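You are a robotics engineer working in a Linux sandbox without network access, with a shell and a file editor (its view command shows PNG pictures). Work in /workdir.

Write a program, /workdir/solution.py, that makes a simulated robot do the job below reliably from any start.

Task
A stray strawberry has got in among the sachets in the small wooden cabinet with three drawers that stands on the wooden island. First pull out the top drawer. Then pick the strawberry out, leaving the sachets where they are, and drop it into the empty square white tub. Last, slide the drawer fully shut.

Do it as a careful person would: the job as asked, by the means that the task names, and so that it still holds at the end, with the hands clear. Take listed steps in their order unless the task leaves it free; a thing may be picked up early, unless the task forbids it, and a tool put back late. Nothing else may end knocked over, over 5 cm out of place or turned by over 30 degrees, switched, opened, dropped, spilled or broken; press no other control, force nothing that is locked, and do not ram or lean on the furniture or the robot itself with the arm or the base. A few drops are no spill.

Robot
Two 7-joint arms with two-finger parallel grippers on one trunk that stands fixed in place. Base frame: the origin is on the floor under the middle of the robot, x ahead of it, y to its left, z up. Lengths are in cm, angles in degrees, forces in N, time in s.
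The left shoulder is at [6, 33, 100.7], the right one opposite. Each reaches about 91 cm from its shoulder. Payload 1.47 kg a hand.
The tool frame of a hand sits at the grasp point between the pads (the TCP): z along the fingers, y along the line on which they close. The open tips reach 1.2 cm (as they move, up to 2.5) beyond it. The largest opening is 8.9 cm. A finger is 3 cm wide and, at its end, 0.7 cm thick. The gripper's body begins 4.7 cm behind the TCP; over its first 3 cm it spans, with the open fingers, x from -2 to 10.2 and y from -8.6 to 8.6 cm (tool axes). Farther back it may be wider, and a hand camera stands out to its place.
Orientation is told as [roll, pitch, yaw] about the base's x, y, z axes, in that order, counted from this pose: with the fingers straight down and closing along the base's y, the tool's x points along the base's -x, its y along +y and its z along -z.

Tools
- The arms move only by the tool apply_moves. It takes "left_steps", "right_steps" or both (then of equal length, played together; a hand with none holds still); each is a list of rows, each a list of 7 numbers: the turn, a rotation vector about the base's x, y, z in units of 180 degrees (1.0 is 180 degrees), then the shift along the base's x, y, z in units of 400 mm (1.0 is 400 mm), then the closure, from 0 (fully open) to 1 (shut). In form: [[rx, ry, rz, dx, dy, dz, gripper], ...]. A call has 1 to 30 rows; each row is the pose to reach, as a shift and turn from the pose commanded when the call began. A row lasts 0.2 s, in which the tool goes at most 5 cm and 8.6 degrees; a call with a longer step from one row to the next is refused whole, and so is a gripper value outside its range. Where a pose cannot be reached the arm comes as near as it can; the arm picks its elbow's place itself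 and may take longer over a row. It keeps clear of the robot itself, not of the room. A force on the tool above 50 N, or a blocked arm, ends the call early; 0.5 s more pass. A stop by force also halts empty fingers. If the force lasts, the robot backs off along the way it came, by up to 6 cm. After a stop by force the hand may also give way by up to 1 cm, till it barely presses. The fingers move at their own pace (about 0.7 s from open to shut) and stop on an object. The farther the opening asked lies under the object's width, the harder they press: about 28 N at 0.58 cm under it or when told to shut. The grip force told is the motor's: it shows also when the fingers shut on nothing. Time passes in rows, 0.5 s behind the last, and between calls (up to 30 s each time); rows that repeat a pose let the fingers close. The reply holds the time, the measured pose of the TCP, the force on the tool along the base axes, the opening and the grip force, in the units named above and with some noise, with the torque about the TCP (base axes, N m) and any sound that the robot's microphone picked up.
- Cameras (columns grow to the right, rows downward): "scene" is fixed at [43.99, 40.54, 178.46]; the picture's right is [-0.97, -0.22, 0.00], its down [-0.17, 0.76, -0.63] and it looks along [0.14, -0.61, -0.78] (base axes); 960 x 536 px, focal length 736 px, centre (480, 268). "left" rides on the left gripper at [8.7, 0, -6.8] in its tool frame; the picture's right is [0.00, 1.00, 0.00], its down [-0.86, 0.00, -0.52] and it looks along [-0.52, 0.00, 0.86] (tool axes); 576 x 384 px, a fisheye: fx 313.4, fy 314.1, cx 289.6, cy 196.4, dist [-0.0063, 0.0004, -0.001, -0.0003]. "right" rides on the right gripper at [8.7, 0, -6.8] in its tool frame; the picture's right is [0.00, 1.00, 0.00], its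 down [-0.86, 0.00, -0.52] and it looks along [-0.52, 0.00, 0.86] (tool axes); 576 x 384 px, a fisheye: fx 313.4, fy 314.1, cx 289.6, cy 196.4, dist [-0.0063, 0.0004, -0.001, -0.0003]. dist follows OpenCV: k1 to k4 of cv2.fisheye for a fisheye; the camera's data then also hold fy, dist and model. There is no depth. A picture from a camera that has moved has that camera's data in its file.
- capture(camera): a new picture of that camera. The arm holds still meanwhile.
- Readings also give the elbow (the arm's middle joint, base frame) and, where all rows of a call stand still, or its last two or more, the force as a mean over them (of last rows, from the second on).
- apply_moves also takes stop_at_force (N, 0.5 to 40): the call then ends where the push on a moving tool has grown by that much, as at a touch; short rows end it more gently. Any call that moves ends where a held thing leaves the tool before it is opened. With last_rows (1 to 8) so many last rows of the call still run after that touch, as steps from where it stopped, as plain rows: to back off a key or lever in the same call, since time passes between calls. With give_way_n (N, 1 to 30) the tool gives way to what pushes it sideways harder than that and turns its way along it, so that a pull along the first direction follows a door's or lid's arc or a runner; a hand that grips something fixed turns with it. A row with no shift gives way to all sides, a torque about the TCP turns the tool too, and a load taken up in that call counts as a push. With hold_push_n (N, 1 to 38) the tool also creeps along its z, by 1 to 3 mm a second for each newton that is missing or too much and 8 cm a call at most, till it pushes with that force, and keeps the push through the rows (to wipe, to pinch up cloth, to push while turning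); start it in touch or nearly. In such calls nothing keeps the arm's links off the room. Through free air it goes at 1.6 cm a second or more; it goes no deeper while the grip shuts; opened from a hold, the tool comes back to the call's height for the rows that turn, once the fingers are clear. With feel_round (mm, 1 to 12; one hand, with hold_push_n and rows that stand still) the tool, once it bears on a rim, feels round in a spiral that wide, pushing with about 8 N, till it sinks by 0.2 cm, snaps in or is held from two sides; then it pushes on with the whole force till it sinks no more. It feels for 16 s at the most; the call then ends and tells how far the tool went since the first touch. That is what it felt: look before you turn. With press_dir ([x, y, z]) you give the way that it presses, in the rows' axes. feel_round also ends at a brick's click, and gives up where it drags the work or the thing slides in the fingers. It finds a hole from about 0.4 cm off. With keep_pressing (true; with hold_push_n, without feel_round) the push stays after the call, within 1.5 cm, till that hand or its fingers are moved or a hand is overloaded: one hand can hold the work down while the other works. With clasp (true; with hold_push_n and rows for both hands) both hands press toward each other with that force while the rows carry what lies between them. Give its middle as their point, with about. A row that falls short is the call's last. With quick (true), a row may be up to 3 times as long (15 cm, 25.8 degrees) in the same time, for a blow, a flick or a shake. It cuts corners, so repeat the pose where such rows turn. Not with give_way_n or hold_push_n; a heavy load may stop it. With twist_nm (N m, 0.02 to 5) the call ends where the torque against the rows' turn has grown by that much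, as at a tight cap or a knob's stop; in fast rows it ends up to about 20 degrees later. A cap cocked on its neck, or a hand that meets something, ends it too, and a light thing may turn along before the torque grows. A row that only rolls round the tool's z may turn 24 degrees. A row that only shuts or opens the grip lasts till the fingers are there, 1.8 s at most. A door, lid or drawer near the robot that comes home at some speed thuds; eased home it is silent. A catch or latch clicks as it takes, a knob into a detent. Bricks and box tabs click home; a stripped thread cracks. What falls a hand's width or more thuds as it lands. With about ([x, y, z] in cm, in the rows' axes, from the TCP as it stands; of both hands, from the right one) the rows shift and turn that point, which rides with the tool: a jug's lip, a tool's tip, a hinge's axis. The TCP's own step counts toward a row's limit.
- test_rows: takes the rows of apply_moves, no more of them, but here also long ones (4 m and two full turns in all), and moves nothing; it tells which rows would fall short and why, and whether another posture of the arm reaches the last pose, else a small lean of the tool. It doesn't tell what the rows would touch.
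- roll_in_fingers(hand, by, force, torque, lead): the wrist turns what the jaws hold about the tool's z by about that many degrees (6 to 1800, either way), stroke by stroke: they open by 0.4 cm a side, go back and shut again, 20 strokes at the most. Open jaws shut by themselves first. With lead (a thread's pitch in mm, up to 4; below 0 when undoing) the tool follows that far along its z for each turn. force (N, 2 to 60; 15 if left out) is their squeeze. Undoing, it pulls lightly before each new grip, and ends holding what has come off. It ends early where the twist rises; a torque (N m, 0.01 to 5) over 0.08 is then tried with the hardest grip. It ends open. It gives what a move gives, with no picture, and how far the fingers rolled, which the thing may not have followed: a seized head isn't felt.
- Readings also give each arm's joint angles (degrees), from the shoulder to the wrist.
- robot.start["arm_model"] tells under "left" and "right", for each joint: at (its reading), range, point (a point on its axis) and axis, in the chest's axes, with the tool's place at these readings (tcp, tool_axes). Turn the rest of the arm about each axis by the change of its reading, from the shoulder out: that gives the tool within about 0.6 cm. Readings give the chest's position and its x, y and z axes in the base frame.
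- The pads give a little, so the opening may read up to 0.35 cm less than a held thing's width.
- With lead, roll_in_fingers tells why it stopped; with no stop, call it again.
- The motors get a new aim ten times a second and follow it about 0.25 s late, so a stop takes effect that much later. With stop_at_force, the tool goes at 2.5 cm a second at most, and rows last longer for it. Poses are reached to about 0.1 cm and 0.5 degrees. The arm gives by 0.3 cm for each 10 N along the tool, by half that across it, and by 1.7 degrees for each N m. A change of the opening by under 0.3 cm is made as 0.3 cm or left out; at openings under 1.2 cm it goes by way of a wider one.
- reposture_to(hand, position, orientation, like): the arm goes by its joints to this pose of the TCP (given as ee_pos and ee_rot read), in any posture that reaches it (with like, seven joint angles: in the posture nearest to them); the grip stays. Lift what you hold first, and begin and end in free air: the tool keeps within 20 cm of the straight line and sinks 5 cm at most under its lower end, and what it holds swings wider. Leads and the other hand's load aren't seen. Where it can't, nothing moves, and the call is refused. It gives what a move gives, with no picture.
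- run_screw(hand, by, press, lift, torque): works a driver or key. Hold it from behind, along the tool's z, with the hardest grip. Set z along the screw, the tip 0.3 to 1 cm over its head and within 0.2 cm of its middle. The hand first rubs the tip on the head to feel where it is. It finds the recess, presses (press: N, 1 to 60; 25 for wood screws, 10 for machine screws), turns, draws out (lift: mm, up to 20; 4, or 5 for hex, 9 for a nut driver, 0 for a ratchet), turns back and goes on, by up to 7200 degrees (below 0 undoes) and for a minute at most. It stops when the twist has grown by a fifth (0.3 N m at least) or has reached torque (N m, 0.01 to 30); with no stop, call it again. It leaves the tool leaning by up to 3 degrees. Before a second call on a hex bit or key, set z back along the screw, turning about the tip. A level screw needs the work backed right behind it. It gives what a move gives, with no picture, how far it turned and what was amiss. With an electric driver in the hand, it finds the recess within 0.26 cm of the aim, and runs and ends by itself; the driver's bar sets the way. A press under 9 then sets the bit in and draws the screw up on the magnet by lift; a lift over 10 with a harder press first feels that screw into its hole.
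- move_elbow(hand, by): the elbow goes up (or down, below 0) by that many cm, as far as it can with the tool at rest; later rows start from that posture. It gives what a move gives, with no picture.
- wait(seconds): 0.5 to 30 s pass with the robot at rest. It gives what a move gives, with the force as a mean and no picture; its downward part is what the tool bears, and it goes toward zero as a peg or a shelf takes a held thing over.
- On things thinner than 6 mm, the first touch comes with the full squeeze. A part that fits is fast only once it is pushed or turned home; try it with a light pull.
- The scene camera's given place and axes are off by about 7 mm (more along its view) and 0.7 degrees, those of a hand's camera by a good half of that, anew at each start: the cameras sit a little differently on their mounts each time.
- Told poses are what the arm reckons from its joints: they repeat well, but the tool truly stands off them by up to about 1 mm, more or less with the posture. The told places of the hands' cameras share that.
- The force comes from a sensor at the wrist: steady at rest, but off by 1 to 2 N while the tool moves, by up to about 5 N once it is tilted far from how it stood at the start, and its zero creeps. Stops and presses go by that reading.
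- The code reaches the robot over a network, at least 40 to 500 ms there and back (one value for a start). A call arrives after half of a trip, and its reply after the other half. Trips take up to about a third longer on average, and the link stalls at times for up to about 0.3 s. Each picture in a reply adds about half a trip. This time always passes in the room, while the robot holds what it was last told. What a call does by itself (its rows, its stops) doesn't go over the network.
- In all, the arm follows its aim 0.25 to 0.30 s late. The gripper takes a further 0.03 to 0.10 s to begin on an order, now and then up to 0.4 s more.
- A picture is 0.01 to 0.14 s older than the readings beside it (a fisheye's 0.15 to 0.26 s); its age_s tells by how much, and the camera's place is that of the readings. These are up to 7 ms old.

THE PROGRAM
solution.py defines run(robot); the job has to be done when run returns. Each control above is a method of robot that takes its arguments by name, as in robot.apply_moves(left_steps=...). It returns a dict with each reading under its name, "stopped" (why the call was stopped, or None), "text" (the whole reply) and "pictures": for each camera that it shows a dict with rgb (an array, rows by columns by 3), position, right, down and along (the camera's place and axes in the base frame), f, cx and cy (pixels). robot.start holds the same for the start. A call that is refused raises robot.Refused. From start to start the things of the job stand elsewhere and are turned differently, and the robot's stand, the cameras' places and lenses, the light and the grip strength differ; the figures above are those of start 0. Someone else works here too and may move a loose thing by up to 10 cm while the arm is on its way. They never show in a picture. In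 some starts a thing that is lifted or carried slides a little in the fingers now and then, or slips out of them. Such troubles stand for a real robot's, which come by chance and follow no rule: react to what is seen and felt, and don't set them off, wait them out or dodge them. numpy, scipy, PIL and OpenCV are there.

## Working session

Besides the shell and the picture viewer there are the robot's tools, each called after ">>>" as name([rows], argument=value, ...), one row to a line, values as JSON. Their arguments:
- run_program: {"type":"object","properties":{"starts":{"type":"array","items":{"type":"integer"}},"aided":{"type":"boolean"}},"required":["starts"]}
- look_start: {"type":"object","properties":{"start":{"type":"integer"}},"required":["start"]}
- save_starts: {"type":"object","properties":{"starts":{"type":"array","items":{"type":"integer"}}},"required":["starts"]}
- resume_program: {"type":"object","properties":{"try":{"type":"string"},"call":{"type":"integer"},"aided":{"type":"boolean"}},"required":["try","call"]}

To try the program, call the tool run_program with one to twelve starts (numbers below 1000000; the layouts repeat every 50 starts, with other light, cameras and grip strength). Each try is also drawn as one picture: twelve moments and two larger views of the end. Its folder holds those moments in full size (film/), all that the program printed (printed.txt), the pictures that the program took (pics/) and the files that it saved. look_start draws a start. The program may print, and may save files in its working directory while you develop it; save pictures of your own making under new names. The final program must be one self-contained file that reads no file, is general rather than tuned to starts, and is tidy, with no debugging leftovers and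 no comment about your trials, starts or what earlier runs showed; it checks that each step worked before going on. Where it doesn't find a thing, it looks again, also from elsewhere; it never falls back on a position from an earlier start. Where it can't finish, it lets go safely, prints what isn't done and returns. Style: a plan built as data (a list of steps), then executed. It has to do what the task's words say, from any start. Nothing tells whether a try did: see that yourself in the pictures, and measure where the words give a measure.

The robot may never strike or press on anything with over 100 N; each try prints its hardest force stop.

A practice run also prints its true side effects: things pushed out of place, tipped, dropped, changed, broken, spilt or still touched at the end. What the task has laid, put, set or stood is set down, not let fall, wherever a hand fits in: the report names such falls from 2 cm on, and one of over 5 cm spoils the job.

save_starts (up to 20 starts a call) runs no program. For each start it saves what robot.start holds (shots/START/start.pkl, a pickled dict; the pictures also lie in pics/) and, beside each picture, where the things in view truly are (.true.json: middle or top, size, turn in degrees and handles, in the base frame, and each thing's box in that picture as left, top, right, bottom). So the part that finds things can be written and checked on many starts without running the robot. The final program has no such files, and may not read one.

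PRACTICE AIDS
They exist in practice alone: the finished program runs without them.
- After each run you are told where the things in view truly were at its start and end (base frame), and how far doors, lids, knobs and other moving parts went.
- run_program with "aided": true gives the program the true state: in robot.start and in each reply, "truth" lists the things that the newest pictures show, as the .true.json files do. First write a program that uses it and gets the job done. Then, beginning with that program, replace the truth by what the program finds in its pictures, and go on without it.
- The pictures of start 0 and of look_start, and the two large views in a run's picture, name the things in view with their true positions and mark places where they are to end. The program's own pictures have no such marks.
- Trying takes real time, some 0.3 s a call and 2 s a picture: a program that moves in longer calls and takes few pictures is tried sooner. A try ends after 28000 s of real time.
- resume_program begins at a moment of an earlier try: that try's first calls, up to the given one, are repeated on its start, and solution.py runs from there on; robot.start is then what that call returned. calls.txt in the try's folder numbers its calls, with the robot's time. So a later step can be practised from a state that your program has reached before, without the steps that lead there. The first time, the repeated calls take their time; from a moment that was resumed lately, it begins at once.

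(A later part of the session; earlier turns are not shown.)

View /workdir/work/m0.png

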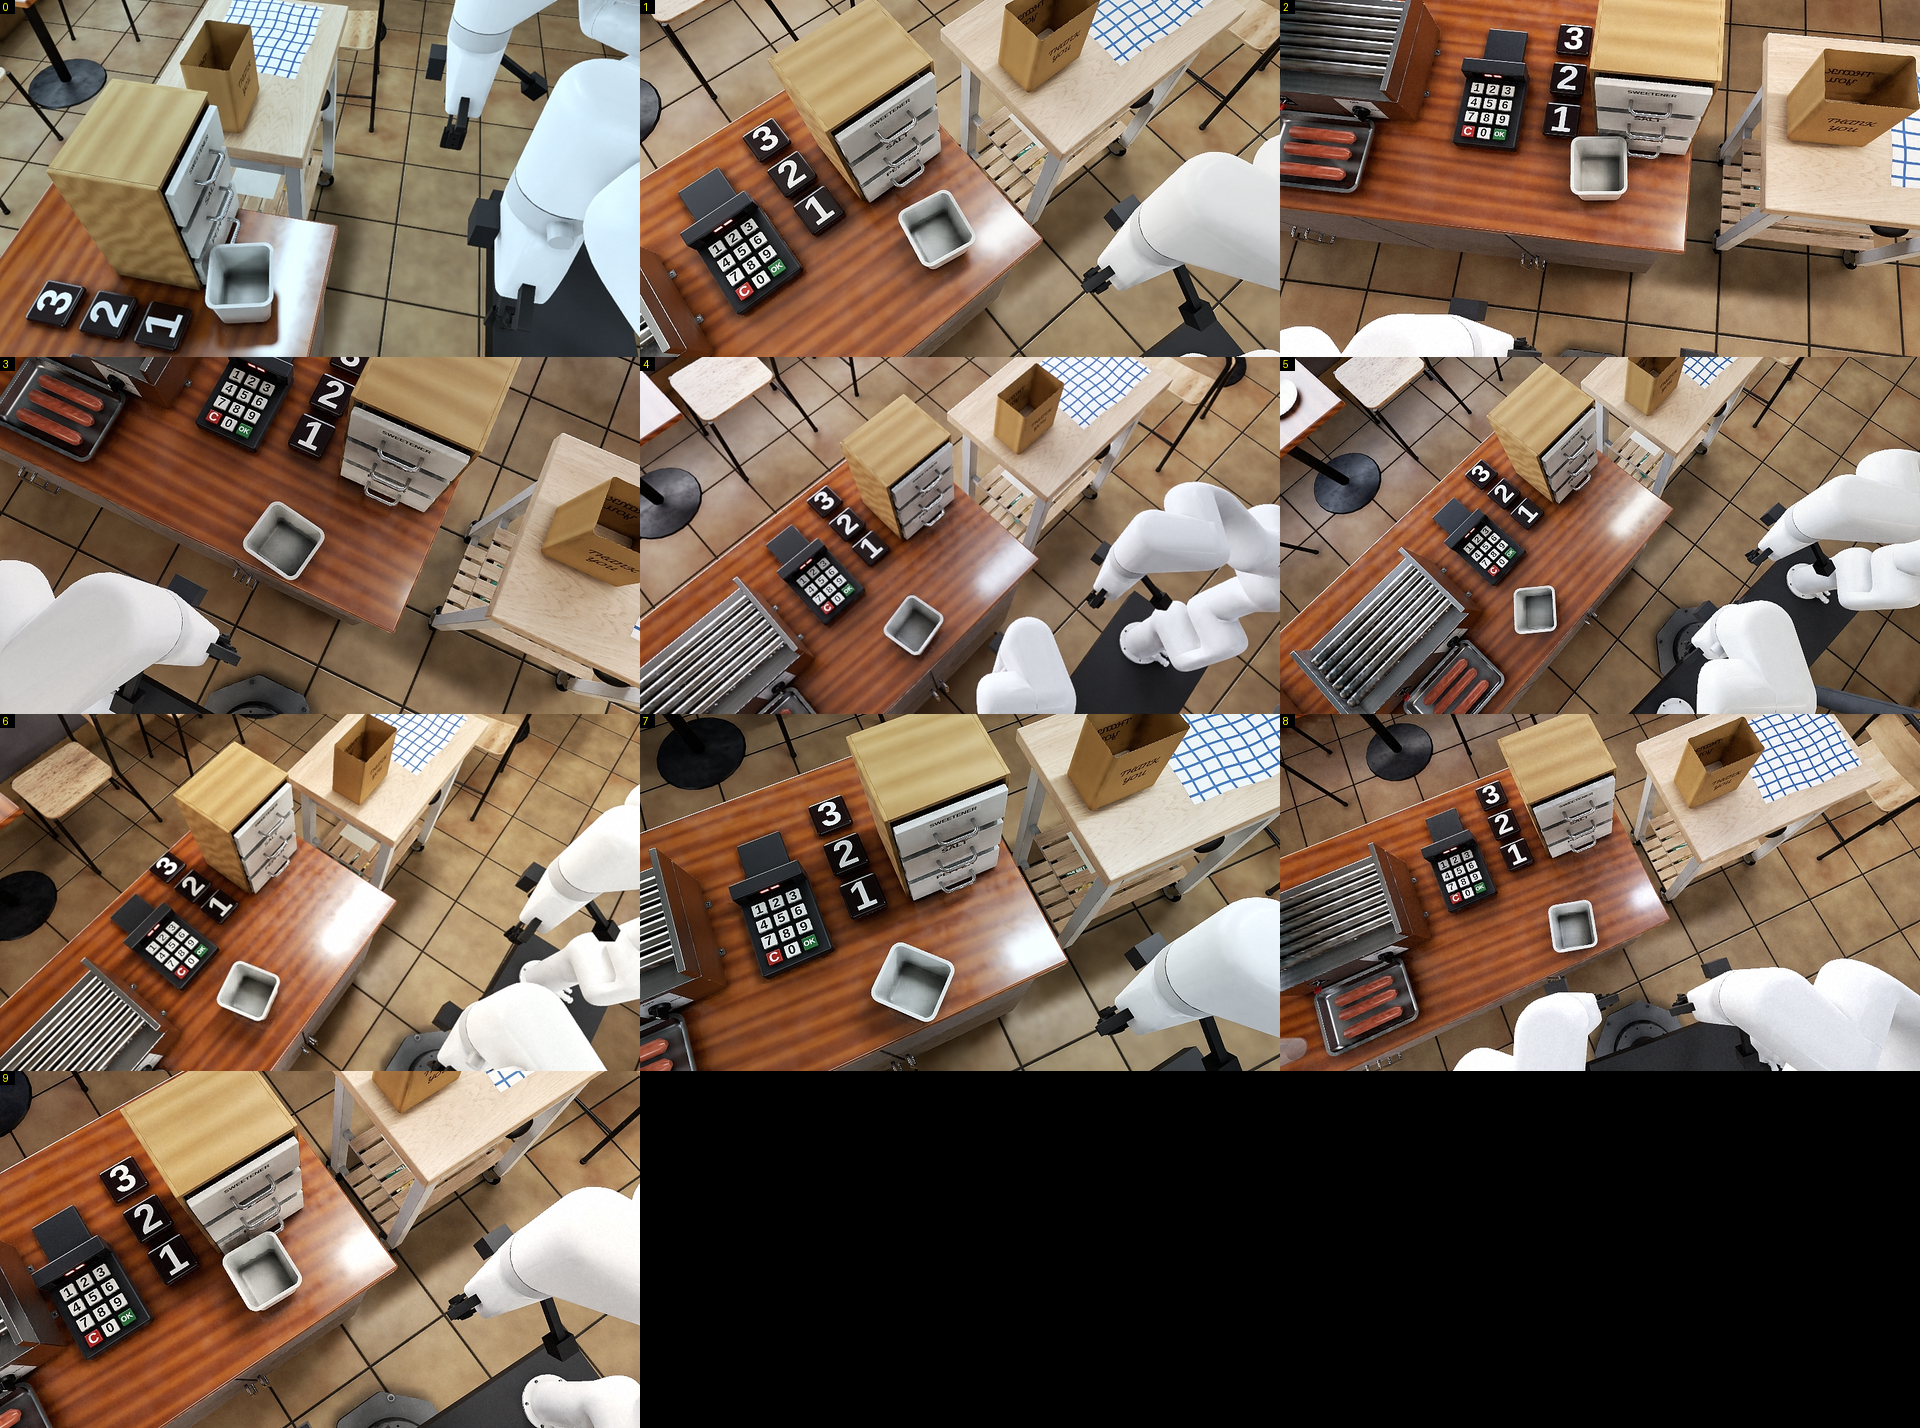

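View /workdir/work/m10.png

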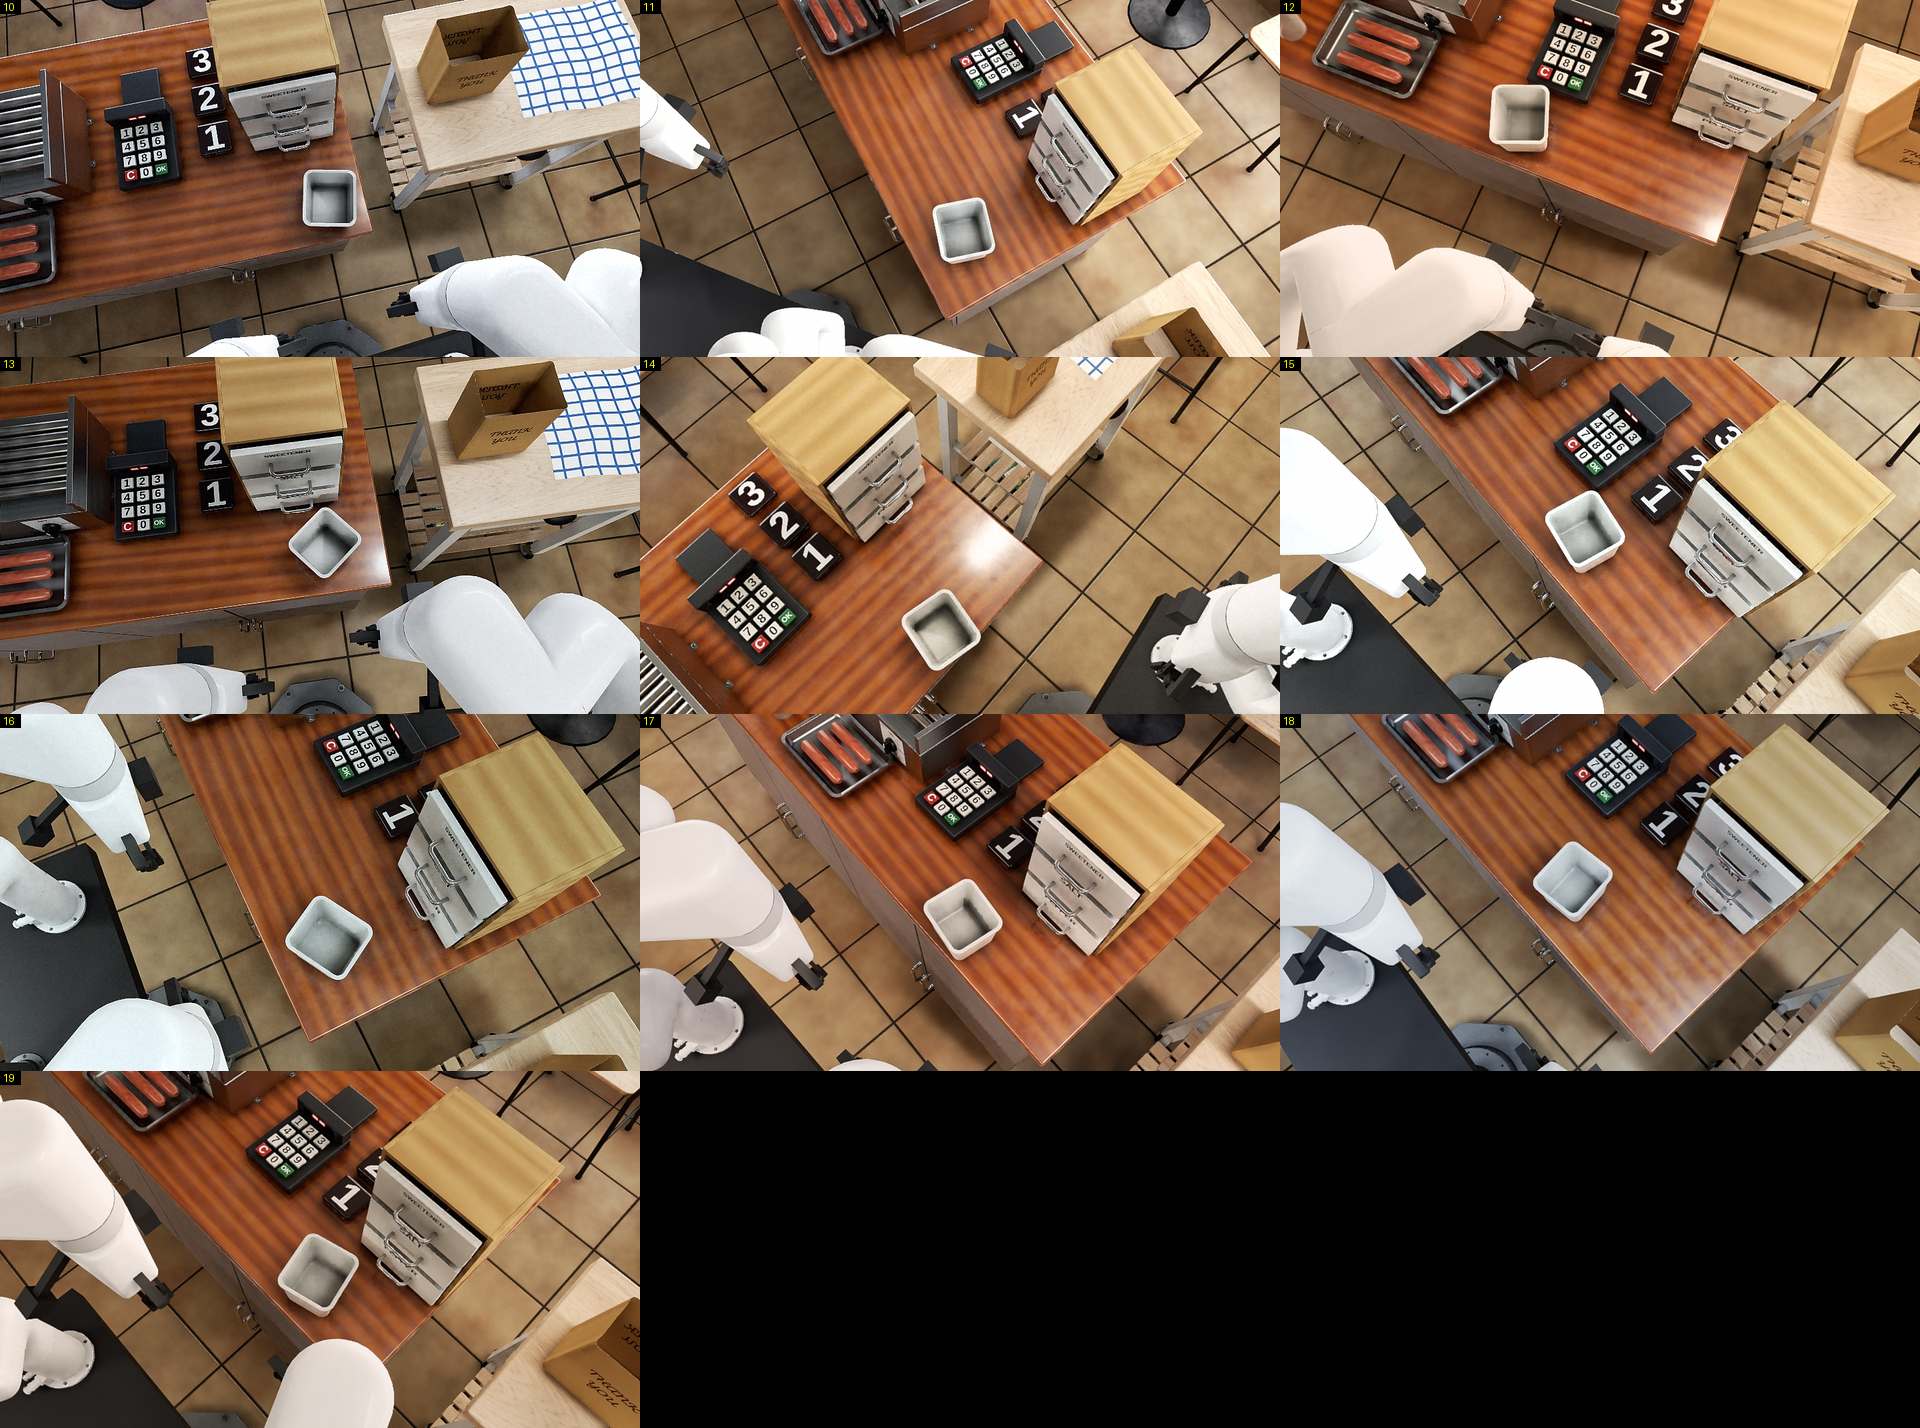

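View /workdir/work/m20.png

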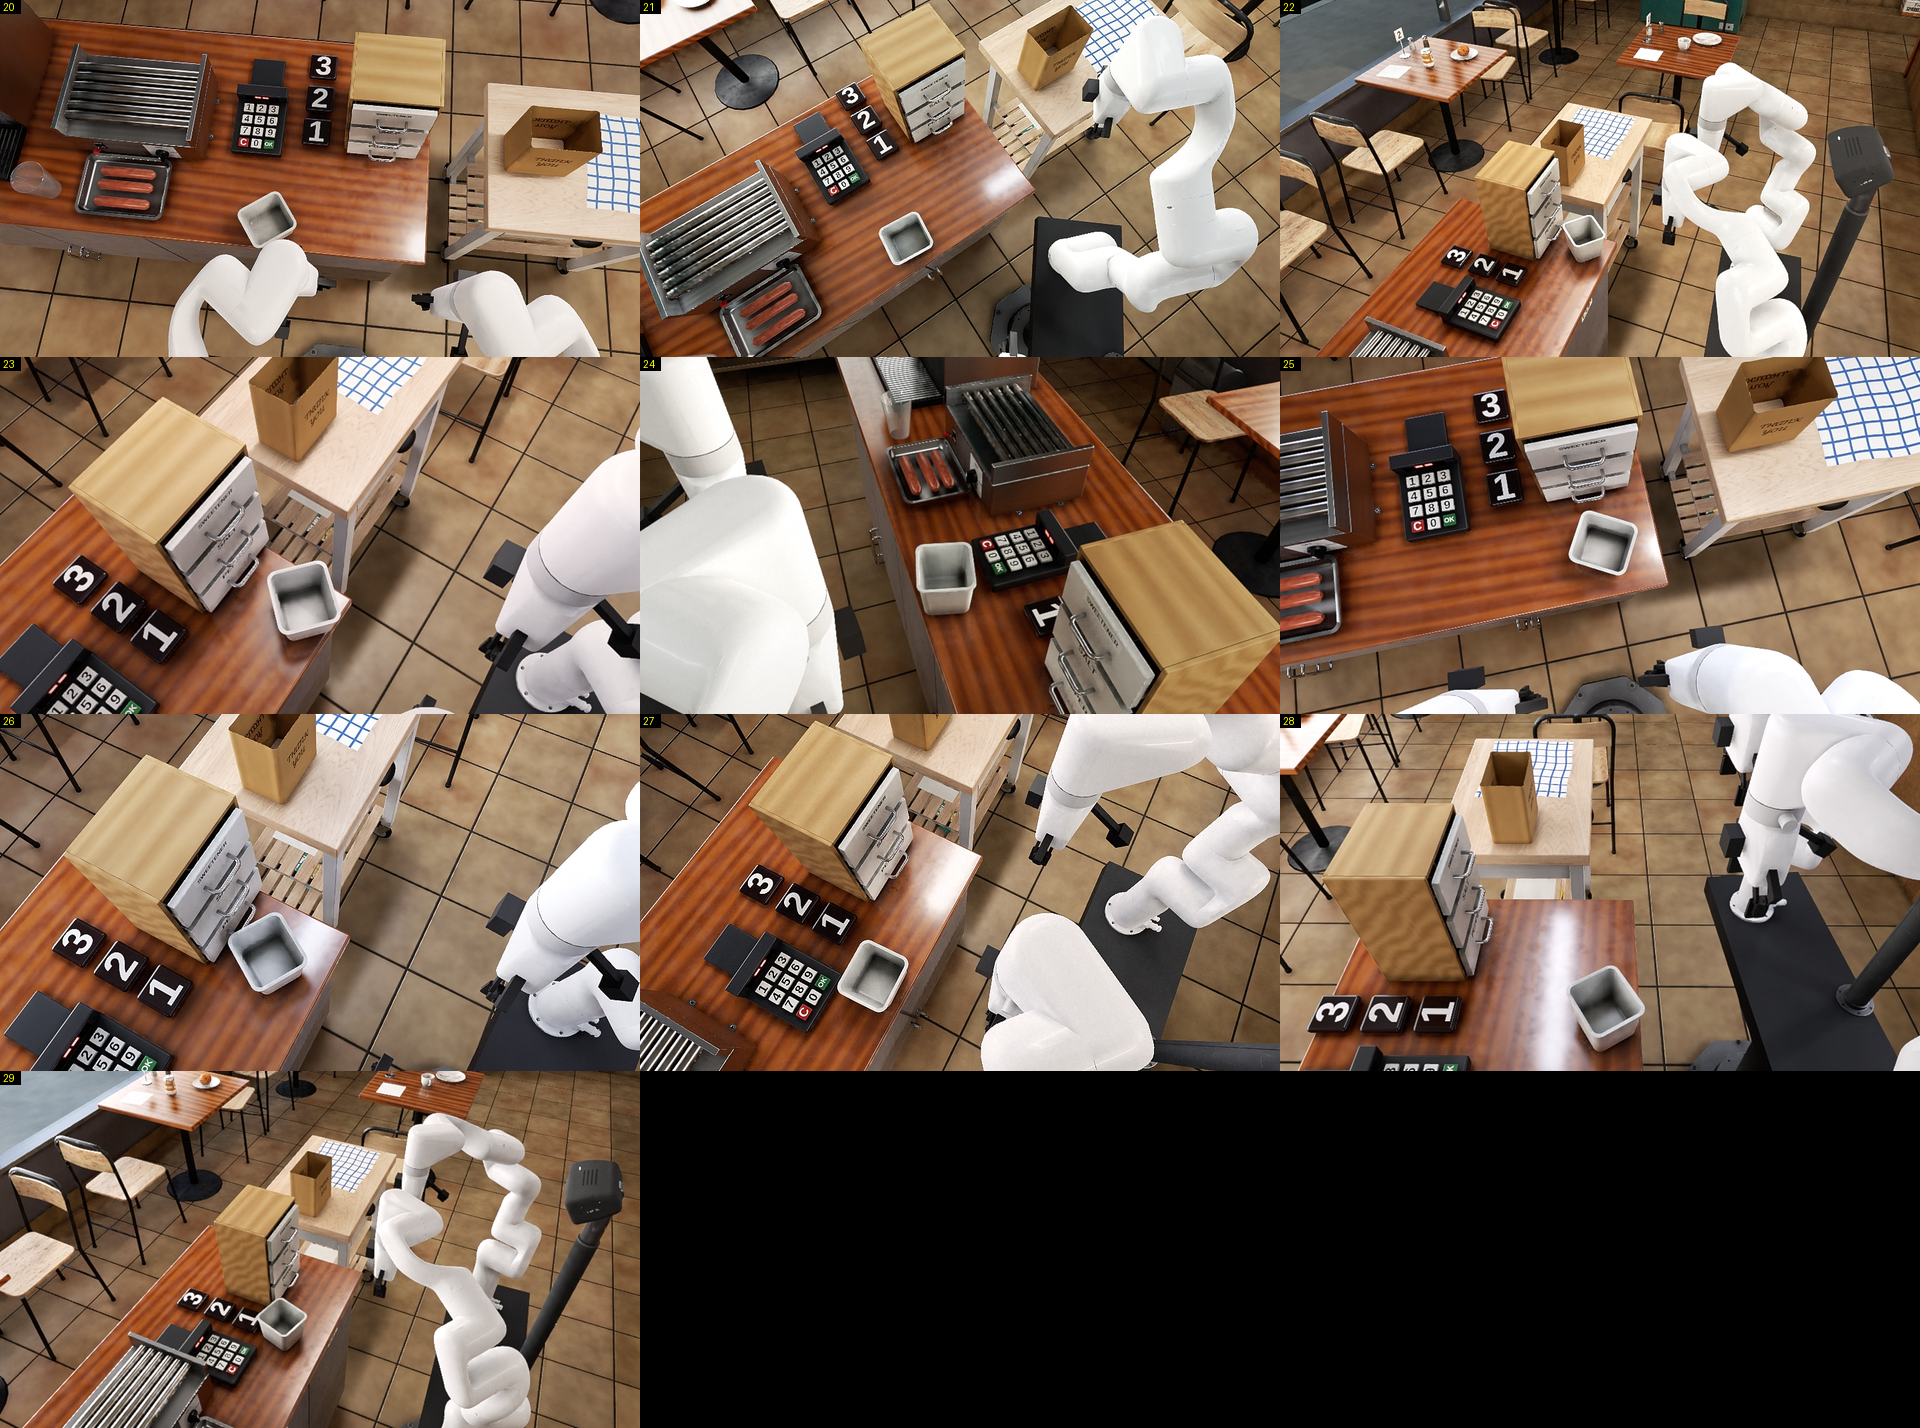

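```bash
cd /workdir/work; python3 -c "
from PIL import Image
a=Image.open('../shots/28/pics/000_scene.png').crop((40,100,360,420)).resize((960,960),Image.BICUBIC)
b=Image.open('../shots/19/pics/000_scene.png').crop((520,60,860,400)).resize((960,960),Image.BICUBIC)
M=Image.new('RGB',(1920,960));M.paste(a,(0,0));M.paste(b,(960,0));M.save('z.png')
"; cat ../shots/27/pics/000_scene.true.json; echo; cat ../shots/28/pics/000_scene.true.json
```

```text
{"time_s": 0.0, "things": [{"name": "sweetener drawer", "centre": [72.3, -10.0, 113.2], "handles": [[64.8, -10.0, 114.1]], "moves": "slides", "axis": [-1.0, 0.0, 0.0], "now": 0.0, "shut_open": [0.0, 12.0], "box": [290, 80, 396, 232]}, {"name": "strawberry", "centre": [73.7, -10.0, 112.4], "size": [3.3, 2.8, 2.7], "yaw": -90.0, "tilt": 0, "foot_top_z": [111.1, 113.8], "box": [317, 140, 332, 161]}, {"name": "plastic tub", "centre": [56.2, 16.3, 93.0], "size": [11.0, 12.0, 10.0], "yaw": 2.0, "tilt": 0, "foot_top_z": [88.0, 98.0], "box": [296, 339, 403, 448]}, {"name": "sweetener sachet", "centre": [73.1, -14.5, 111.3], "size": [5.0, 3.0, 0.4], "yaw": -86.0, "tilt": 0, "foot_top_z": [111.1, 111.5], "box": [330, 114, 354, 144]}, {"name": "sweetener sachet", "centre": [73.2, -5.5, 111.3], "size": [5.0, 3.0, 0.4], "yaw": -81.0, "tilt": 0, "foot_top_z": [111.1, 111.5], "box": [294, 164, 320, 195]}, {"name": "salt drawer", "centre": [72.3, -10.0, 102.6], "handles": [[64.8, -10.0, 103.5]], "moves": "slides", "axis": [-1.0, 0.0, 0.0], "now": 0.0, "shut_open": [0.0, 12.0], "box": [305, 125, 404, 259]}]}
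{"time_s": 0.0, "things": [{"name": "sweetener drawer", "centre": [86.1, -15.7, 113.2], "handles": [[78.6, -15.1, 114.1]], "moves": "slides", "axis": [-1.0, 0.09, 0.0], "now": 0.0, "shut_open": [0.0, 12.0], "box": [220, 151, 294, 302]}, {"name": "strawberry", "centre": [87.5, -15.8, 112.4], "size": [3.3, 2.8, 2.7], "yaw": -95.0, "tilt": 0, "foot_top_z": [111.1, 113.8], "box": [222, 223, 236, 246]}, {"name": "plastic tub", "centre": [53.7, 8.1, 93.0], "size": [11.0, 12.0, 10.0], "yaw": 26.0, "tilt": 0, "foot_top_z": [88.0, 98.0], "box": [429, 378, 547, 507]}]}
```

View /workdir/work/z.png

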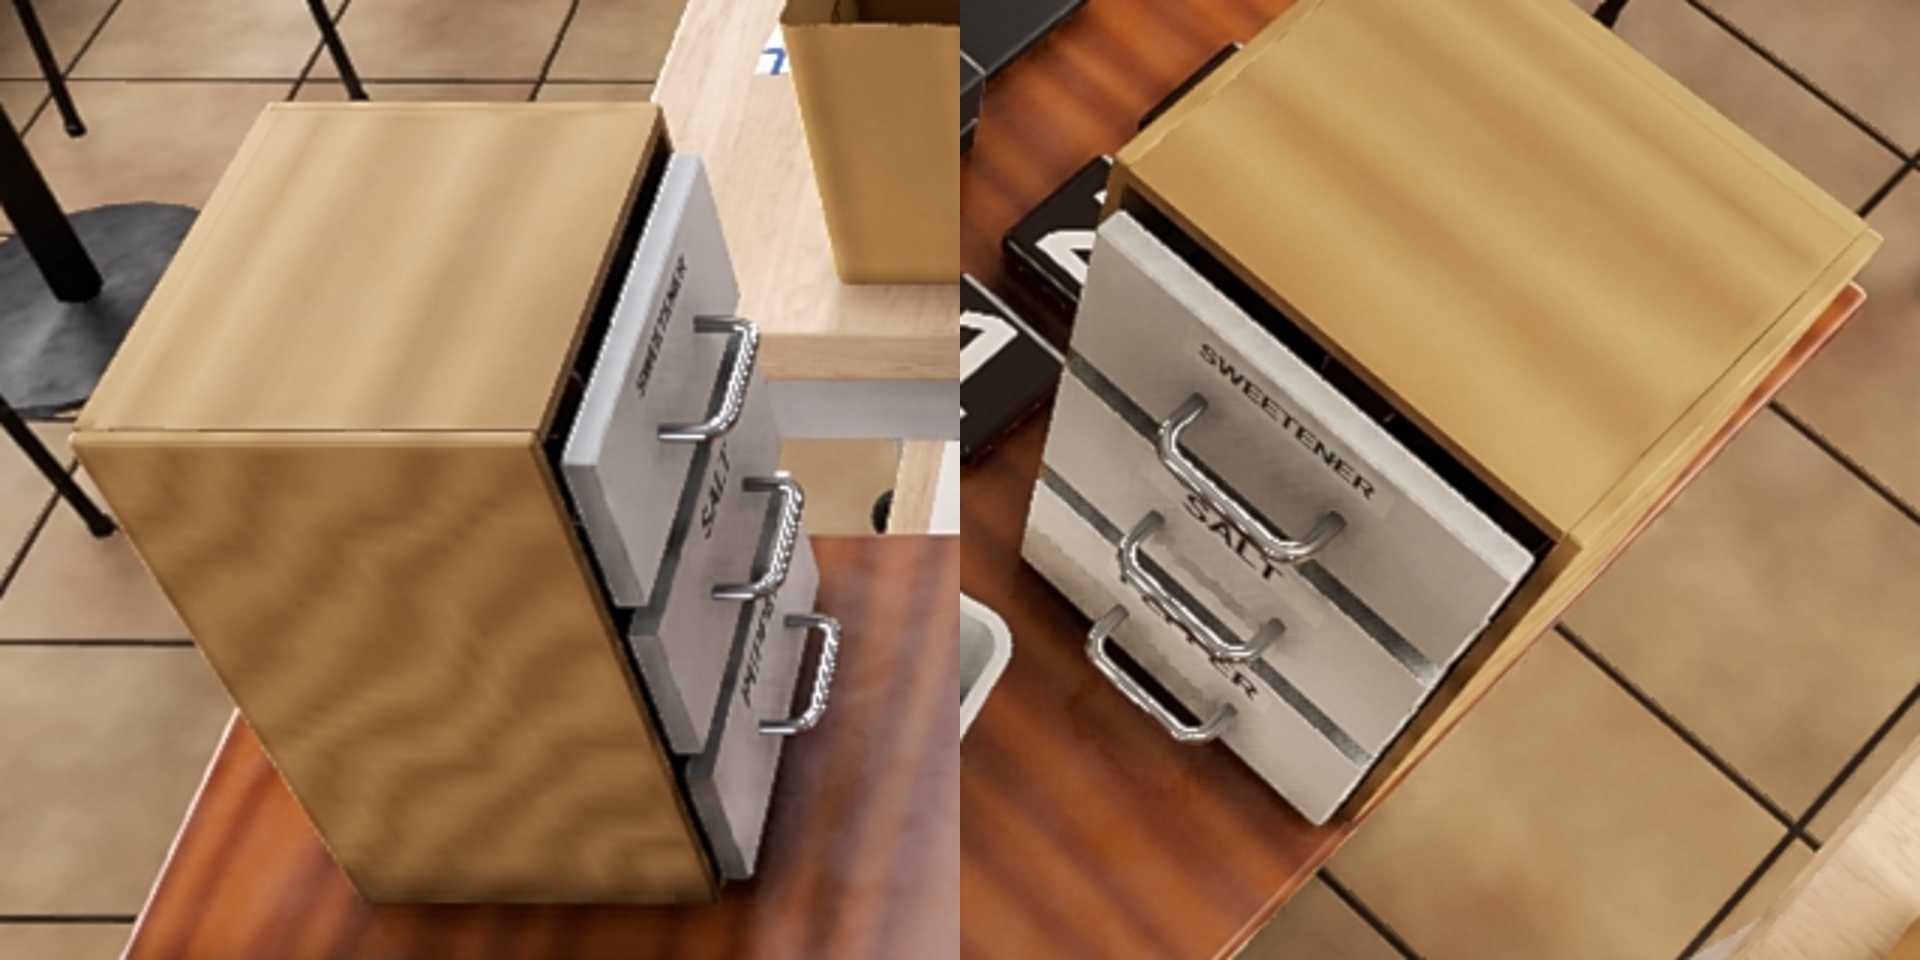

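```bash
cd /workdir; cat > work/base.py <<'E'
import numpy as np, cv2, pickle
from scipy.spatial.transform import Rotation as Rot
R0=np.diag([-1.,1.,-1.])
def unit(v): v=np.asarray(v,float); return v/np.linalg.norm(v)
def rot_of(rpy): return Rot.from_euler('xyz',rpy,degrees=True).as_matrix()@R0
def rpy_of(R): return Rot.from_matrix(R@R0.T).as_euler('xyz',degrees=True)
def frame(z,x):
    z=unit(z); x=np.asarray(x,float); x=unit(x-z*(x@z)); return np.column_stack([x,np.cross(z,x),z])
class Hand:
    def __init__(s,robot,side):
        s.r=robot; s.side=side; s.last=robot.start; s.grip=0.
    @property
    def p(s): return np.array(s.last[s.side+'_ee_pos'],float)
    @property
    def R(s): return rot_of(s.last[s.side+'_ee_rot'])
    def rows(s,p,R,grip,step=4.0,turn=7.5):
        d=np.asarray(p)-s.p; w=Rot.from_matrix(R@s.R.T).as_rotvec(degrees=True)
        n=max(1,int(np.ceil(max(np.linalg.norm(d)/step,np.linalg.norm(w)/turn))))
        return [[*(w*k/n/180),*(d*k/n/40),grip] for k in range(1,n+1)]
    def go(s,p,R=None,grip=None,step=4.0,turn=7.5,**kw):
        R=s.R if R is None else R
        if grip is not None: s.grip=grip
        while True:
            rows=s.rows(p,R,s.grip,step,turn)
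            s.last=s.r.apply_moves(**{s.side+'_steps':[[float(x) for x in r] for r in rows[:30]]},**kw)
            if len(rows)<=30 or s.last['stopped']: break
        print('go',np.round(p,1),np.round(rpy_of(R)),'->',s.last[s.side+'_ee_pos'],s.last[s.side+'_ee_rot'],s.last['stopped'],s.last[s.side+'_joint angles'],s.last[s.side+'_force'],s.last[s.side+'_grip_width'],list(s.last.get('pictures',{})))
        return s.last
E
cat > work/e1.py <<'E'
def run(robot):
    T={t['name']:t for t in robot.start['truth']}
    d=T['sweetener drawer']; h=np.array(d['handles'][0]); ax=unit(d['axis']); up=np.array([0,0,1.]); lat=np.cross(up,-ax)
    H=Hand(robot,'right'); shots=[]
    def shot(c='right'):
        r=robot.capture(camera=c); shots.append({k:v for k,v in r.items()}); return r
    def tilt(a): 
        a=np.radians(a); return -ax*np.sin(a)-up*np.cos(a)
    R=frame(tilt(45),ax)
    r=H.go(h+ax*25+up*14,R); print(r['text']); shot()
    R=frame(tilt(75),-lat)
    print(robot.test_rows(right_steps=[[float(x) for x in q] for q in H.rows(h+ax*15+up*3,R,0)]))
    H.go(h+ax*15+up*3,R); shot(); shot('scene')
    H.go(h+ax*6+up*1.5,R,grip=0.4); shot()
    H.go(h+ax*0.8,R,step=1.5,stop_at_force=8); shot()
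    r=H.go(H.p,R,grip=1.0); print(r['text']); shot(); shot('scene')
    for k in range(7):
        r=H.go(H.p+ax*2,R,step=0.5,stop_at_force=25); 
        if r['stopped']: break
    print(r['text']); shot(); shot('scene')
    H.go(H.p,R,grip=0.4)
    H.go(H.p+ax*6+up*2,R)
    h2=h+ax*12
    H.go(h2+ax*8+up*14,R,grip=0); shot()
    R=frame(tilt(30),ax)
    H.go(h2+ax*4+up*18,R); shot(); shot('scene')
    R=frame(tilt(10),ax)
    H.go(h2+ax*0+up*18,R); shot(); shot('scene')
    R=frame(tilt(25),ax)
    H.go(h2-ax*8+up*14,R); shot(); shot('scene')
    R=frame(tilt(30),-ax+lat*0.01)
    pickle.dump(shots,open('shots.pkl','wb'))
E
cat work/base.py work/e1.py > solution.py
```

```text
(no output)
```

>>> run_program(starts=[0], aided=true)

```text
start 0: the program ran to its end; ended at 41 s after 35 calls; force stops 0; side effects: none; picture: runs/003_start0/film.png
truly, at the start (base frame, cm): sweetener drawer middle [79.8, -7.3, 113.2], slid to 0.0 (shut 0.0, open 12.0); strawberry middle [81.2, -7.3, 112.4], turned -89.0 degrees; plastic tub middle [67.1, 3.1, 93.0], turned 15.0 degrees
truly, at the end (base frame, cm): sweetener drawer middle [66.8, -7.5, 113.2], slid to 12.0 (shut 0.0, open 12.0); strawberry middle [68.4, -7.5, 112.4], turned -89.0 degrees; plastic tub middle [66.9, 3.1, 93.0], turned 15.0 degrees; sweetener sachet middle [67.8, -3.0, 111.3], turned -80.0 degrees; sweetener sachet middle [68.0, -12.0, 111.3], turned -84.0 degrees; sweetener sachet middle [73.8, -2.9, 111.3], turned -83.0 degrees; sweetener sachet middle [74.0, -11.9, 111.3], turned -78.0 degrees; salt drawer middle [78.8, -7.3, 102.6], slid to 0.0 (shut 0.0, open 12.0); salt sachet middle [79.6, -2.8, 100.7], turned -100.0 degrees; sachet caddy middle [84.7, -7.2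, 104.5], turned -89.0 degrees
truly, parts that move: sweetener drawer slides from 0 (shut) to 120 (open) mm: 0 at the start, 0 to 120 on the way, 120 at the end; salt drawer slides from 0 (shut) to 120 (open) mm: 0 at the start, 0 to 0 on the way, 0 at the end; pepper drawer slides from 0 (shut) to 120 (open) mm: 0 at the start, 0 to 0 on the way, 0 at the end; call key slides from 0 (shut) to 3 (open) mm: -0 at the start, -0 to -0 on the way, -0 at the end; 9 key slides from 0 (shut) to 3 (open) mm: -0 at the start, -0 to -0 on the way, -0 at the end; 6 key slides from 0 (shut) to 3 (open) mm: -0 at the start, -0 to -0 on the way, -0 at the end; 0 key slides from 0 (shut) to 3 (open) mm: -0 at the start, -0 to -0 on the way, -0 at the end; 3 key slides from 0 (shut) to 3 (open) mm: -0 at the start, -0 to -0 on the way, -0 at the end
 -> [65.64, -7.54, 114.27] [-75.1, 0.1, 90.4] None [57.1, 2.6, -31.3, 110.9, -103.2, 24.8, -157.2] [2.3, -0.6, 3.7] 0.76 []
go [ 63.6  -7.6 114.3] [-75.  -0.  91.] -> [63.62, -7.56, 114.29] [-75.1, 0.1, 90.4] None [58.1, -1.4, -29.9, 114.9, -103.9, 27.9, -157.5] [2.4, -0.9, 3.6] 0.76 []
go [ 61.6  -7.6 114.3] [-75.  -0.  91.] -> [61.67, -7.59, 114.3] [-74.8, 0.2, 90.5] None [58.7, -5.2, -28.3, 118.6, -103.5, 30.6, -158.6] [2.4, 0.0, 3.8] 0.76 []
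go [ 59.7  -7.6 114.3] [-75.  -0.  91.] -> [59.67, -7.63, 114.29] [-74.9, 0.0, 90.6] None [59.2, -8.9, -26.4, 122.3, -103.7, 33.4, -158.8] [2.4, -0.3, 4.1] 0.79 []
go [ 57.7  -7.6 114.3] [-75.  -0.  91.] -> [57.8, -7.72, 113.77] [-75.0, 0.1, 90.7] None [59.4, -12.2, -24.6, 126.1, -104.5, 36.0, -158.1] [6.5, -0.4, -0.3] 0.76 []
time_s: 26.6
left_ee_pos: [29.81, 11.72, 128.37]
left_ee_rot: [0.0, 0.0, 0.0]
left_force: [0.2, 0.0, 0.2]
left_wrist_torque: [0.0, 0.04, 0.0]
left_grip_width: 8.88
left_grasp_force: 0.1
left_joint angles: [41.4, -15.0, 0.2, 77.5, 0.1, 117.5, -138.3]
left_elbow: [4.09, 34.6, 130.41]
right_ee_pos: [57.8, -7.72, 113.77]
right_ee_rot: [-75.0, 0.1, 90.7]
right_force: [6.5, -0.4, -0.3]
right_wrist_torque: [-0.29, -0.13, 0.07]
right_grip_width: 0.76
right_grasp_force: 27.4
right_joint angles: [59.4, -12.2, -24.6, 126.1, -104.5, 36.0, -158.1]
right_elbow: [7.1, -35.4, 130.28]
right joints allow a turn about the tool's z of: [330.0, -10.0]
chest position: [0.03, 0.02, 100.72]
chest axes: [[1.0, 0.0, -0.0003], [0.0, 1.0, 0.0], [0.0003, 0.0, 1.0]]
go [ 57.8  -7.7 113.8] [-75.  -0.  91.] -> [57.54, -7.55, 114.02] [-75.1, -0.9, 90.9] None [59.3, -12.6, -24.3, 126.3, -104.4, 35.9, -157.4] [-0.4, -0.1, -0.1] 5.33 []
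go [ 51.5  -7.6 116. ] [-75.  -0.  91.] -> [51.52, -7.64, 116.07] [-74.9, 0.1, 90.5] None [60.0, -23.4, -17.1, 133.8, -97.0, 44.4, -165.0] [-0.6, 0.0, 0.0] 5.33 []
go [ 52.3  -7.6 128.1] [-75.  -0.  91.] -> [51.88, -7.58, 122.01] [-75.4, 0.0, 90.4] None [62.1, -24.8, -17.8, 127.4, -90.2, 45.7, -175.2] [-0.5, -0.1, -0.2] 8.88 []
go [ 56.3  -7.6 132.1] [  0. -30.   1.] -> [56.3, -7.5, 132.06] [0.4, -30.2, 0.5] None [52.6, 12.5, -25.8, 53.2, -8.0, 88.4, -153.6] [0.2, 0.1, 0.1] 8.88 []
go [ 60.3  -7.5 132.1] [ -0. -10.   1.] -> [57.1, -7.6, 132.1] [0.2, -26.1, 0.4] None [42.8, 25.9, -25.5, 29.8, 1.8, 101.9, -157.8] [-0.1, -0.1, -0.2] 8.88 []
go [ 68.3  -7.4 128.1] [  0. -25.   1.] -> [57.61, -7.64, 131.71] [0.2, -25.8, 0.4] None [39.0, 30.6, -24.2, 21.6, 3.8, 105.4, -158.2] [0.1, 0.2, -0.6] 8.88 []
```

```bash
cd /workdir/runs/003_start0; ls . pics film; cat calls.txt | head -50; head -c 3500 printed.txt
```

```text
.:
calls.txt
film
film.png
pics
printed.txt
shots.pkl
solution.py

film:
00_0s.png
01_6s.png
02_7s.png
03_12s.png
04_14s.png
05_20s.png
06_27s.png
07_33s.png
08_37s.png
09_39s.png
10_41s.png
11_41s.png

pics:
000_left.json
000_left.png
000_right.json
000_right.png
000_scene.json
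000_scene.png
002_right.json
002_right.png
006_right.json
006_right.png
007_scene.json
007_scene.png
009_right.json
009_right.png
011_right.json
011_right.png
014_right.json
014_right.png
015_scene.json
015_scene.png
025_right.json
025_right.png
026_scene.json
026_scene.png
031_right.json
031_right.png
033_right.json
033_right.png
034_scene.json
034_scene.png
036_right.json
036_right.png
037_scene.json
037_scene.png
039_right.json
039_right.png
040_scene.json
040_scene.png
1 2.1 s apply_moves
2 2.4 s capture
3 2.7 s test_rows
4 6.1 s apply_moves
5 6.3 s capture
6 6.7 s capture
7 8.2 s apply_moves
8 8.5 s capture
9 11.5 s apply_moves
10 11.8 s capture
11 13.4 s apply_moves
12 13.7 s capture
13 14.0 s capture
14 15.9 s apply_moves
15 17.7 s apply_moves
16 19.5 s apply_moves
17 21.3 s apply_moves
18 23.1 s apply_moves
19 24.9 s apply_moves
20 26.6 s apply_moves
21 26.9 s capture
22 27.2 s capture
23 29.8 s apply_moves
24 31.1 s apply_moves
25 32.7 s apply_moves
26 33.0 s capture
27 36.6 s apply_moves
28 37.1 s capture
29 37.4 s capture
30 38.9 s apply_moves
31 39.1 s capture
32 39.4 s capture
33 40.6 s apply_moves
34 40.8 s capture
35 41.1 s capture
go [ 47.3  -7.6 128.1] [ -0. -45.   1.] -> [47.29, -7.63, 128.12] [-0.1, -44.9, 0.6] None [65.8, -20.4, -16.0, 101.4, -40.6, 69.3, -126.5] [-0.2, 0.0, -0.3] 8.88 []
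time_s: 2.1
left_ee_pos: [29.78, 11.72, 128.38]
left_ee_rot: [0.0, 0.0, 0.0]
left_force: [0.0, 0.1, 0.0]
left_wrist_torque: [0.0, 0.0, 0.0]
left_grip_width: 8.88
left_grasp_force: 0.0
left_joint angles: [41.4, -15.0, 0.2, 77.5, 0.1, 117.5, -138.3]
left_elbow: [4.09, 34.6, 130.41]
right_ee_pos: [47.29, -7.63, 128.12]
right_ee_rot: [-0.1, -44.9, 0.6]
right_force: [-0.2, 0.0, -0.3]
right_wrist_torque: [0.0, -0.05, -0.01]
right_grip_width: 8.88
right_grasp_force: 0.0
right_joint angles: [65.8, -20.4, -16.0, 101.4, -40.6, 69.3, -126.5]
right_elbow: [5.1, -38.59, 129.88]
right joints allow a turn about the tool's z of: [310.0, -50.0]
chest position: [-0.0, 0.02, 100.72]
chest axes: [[1.0, 0.0, 0.0], [0.0, 1.0, 0.0], [0.0, 0.0, 1.0]]
{'stopped': None, 'text': 'every row is in reach', 'every row is in reach': '', 'truth': [{'name': 'sweetener drawer', 'centre': [79.8, -7.3, 113.2], 'handles': [[72.3, -7.4, 114.1]], 'moves': 'slides', 'axis': [-1.0, -0.01, 0.0], 'now': 0.0, 'shut_open': [0.0, 12.0]}, {'name': 'strawberry', 'centre': [81.2, -7.3, 112.4], 'size': [3.3, 2.8, 2.7], 'yaw': -89.0, 'tilt': 0, 'foot_top_z': [111.1, 113.8]}, {'name': 'plastic tub', 'centre': [67.1, 3.1, 93.0], 'size': [11.0, 12.0, 10.0], 'yaw': 15.0, 'tilt': 0, 'foot_top_z': [88.0, 98.0]}, {'name': 'sweetener sachet', 'centre': [80.6, -2.8, 111.3], 'size': [5.0, 3.0, 0.4], 'yaw': -80.0, 'tilt': 0, 'foot_top_z': [111.1, 111.5]}, {'name': 'sweetener sachet', 'centre': [80.8, -11.8, 111.3], 'size': [5.0, 3.0, 0.4], 'yaw': -84.0, 'tilt': 0, 'foot_top_z': [111.1, 111.5]}, {'name': 'salt drawer', 'centre': [79.8, -7.3, 102.6], 'handles': [[72.3, -7.4, 103.5]], 'moves': 'slides', 'axis': [-1.0, -0.01, 0.0], 'now': 0.0, 'shut_open': [0.0, 12.0]}, {'name': 'salt sachet', 'centre': [80.6, -2.8, 100.7], 'size': [5.0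, 3.0, 0.4], 'yaw': -100.0, 'tilt': 0, 'foot_top_z': [100.5, 100.9]}], 'pictures': {}}
go [ 57.3  -7.5 117.1] [-75.  -0.  91.] -> [57.32, -7.59, 117.01] [-74.9, 0.0, 90.7] None [59.1, -14.3, -23.2, 124.2, -98.6, 36.4, -165.2] [-0.6, -0.3, -0.2] 8.88 []
go [ 66.3  -7.5 115.6] [-75.  -0.  91.] -> [66.28, -7.39, 115.69] [-74.9, -0.2, 90.6] None [54.1, 3.2, -29.0, 108.5, -99.6, 23.4, -161.0] [-0.3, -0.4, 0.2] 5.28 []
go [ 71.5  -7.4 114.1] [-75.  -0.  91.] -> [71.53, -7.44, 113.98] [-74.9, 0.3, 90.6] None [49.3, 14.2, -30.2, 98.4, -99.0, 16.7, -158.6] [-0.4, -0.1, -0.2] 5.28 []
go [ 71.5  -7.4 114. ] [-75.  -0.  91.] -> [71.57, -7.45, 114.31] [-75.4, 0.0, 90.7] None [52.3, 14.6, -34.0, 98.1, -99.4, 15.9, -157.3] [0.9, -0.7, 2.3] 0.76 []
time_s: 13.4
left_ee_pos: [29.78, 11.72, 128.38]
left_ee_rot: [0.0, 0.0, 0.0]
left_force: [0.2, 0.0, 0.3]
left_wrist_torque: [0.01, 0.03, -0.01]
left_grip_width: 8.88
left_grasp_force: 0.1
left_joint angles: [41.4, -15.0, 0.2, 77.5, 0.1, 117.5, -138.3]
left_elbow: [4.09, 34.6, 130.41]
right_ee_pos: [71.57, -7.45, 114.31]
right_ee_rot: [-75.4, 0.0, 90.7]
right_force: [0.9, -0.7, 2.3]
right_wrist_torque: [-0.19, -0.13, 0.12]
right_grip_width: 0.76
right_grasp_force: 28.0
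right_joint angles: [52.3, 14.6, -34.0, 98.1, -99.4, 15.9, -157.3]
right_elbow: [15.4, -25.59, 127.91]
right joints allow a turn about the tool's z of: [330.0, -20.0]
chest position: [-0.0, 0.02, 100.72]
chest axes: [[1.0, 0.0, 0.0], [0.0, 1.0, 0.0], [0.0, 0.0, 1.0]]
go [ 69.6  -7.5 114.3] [-75.  -0.  91.] -> [69.61
```

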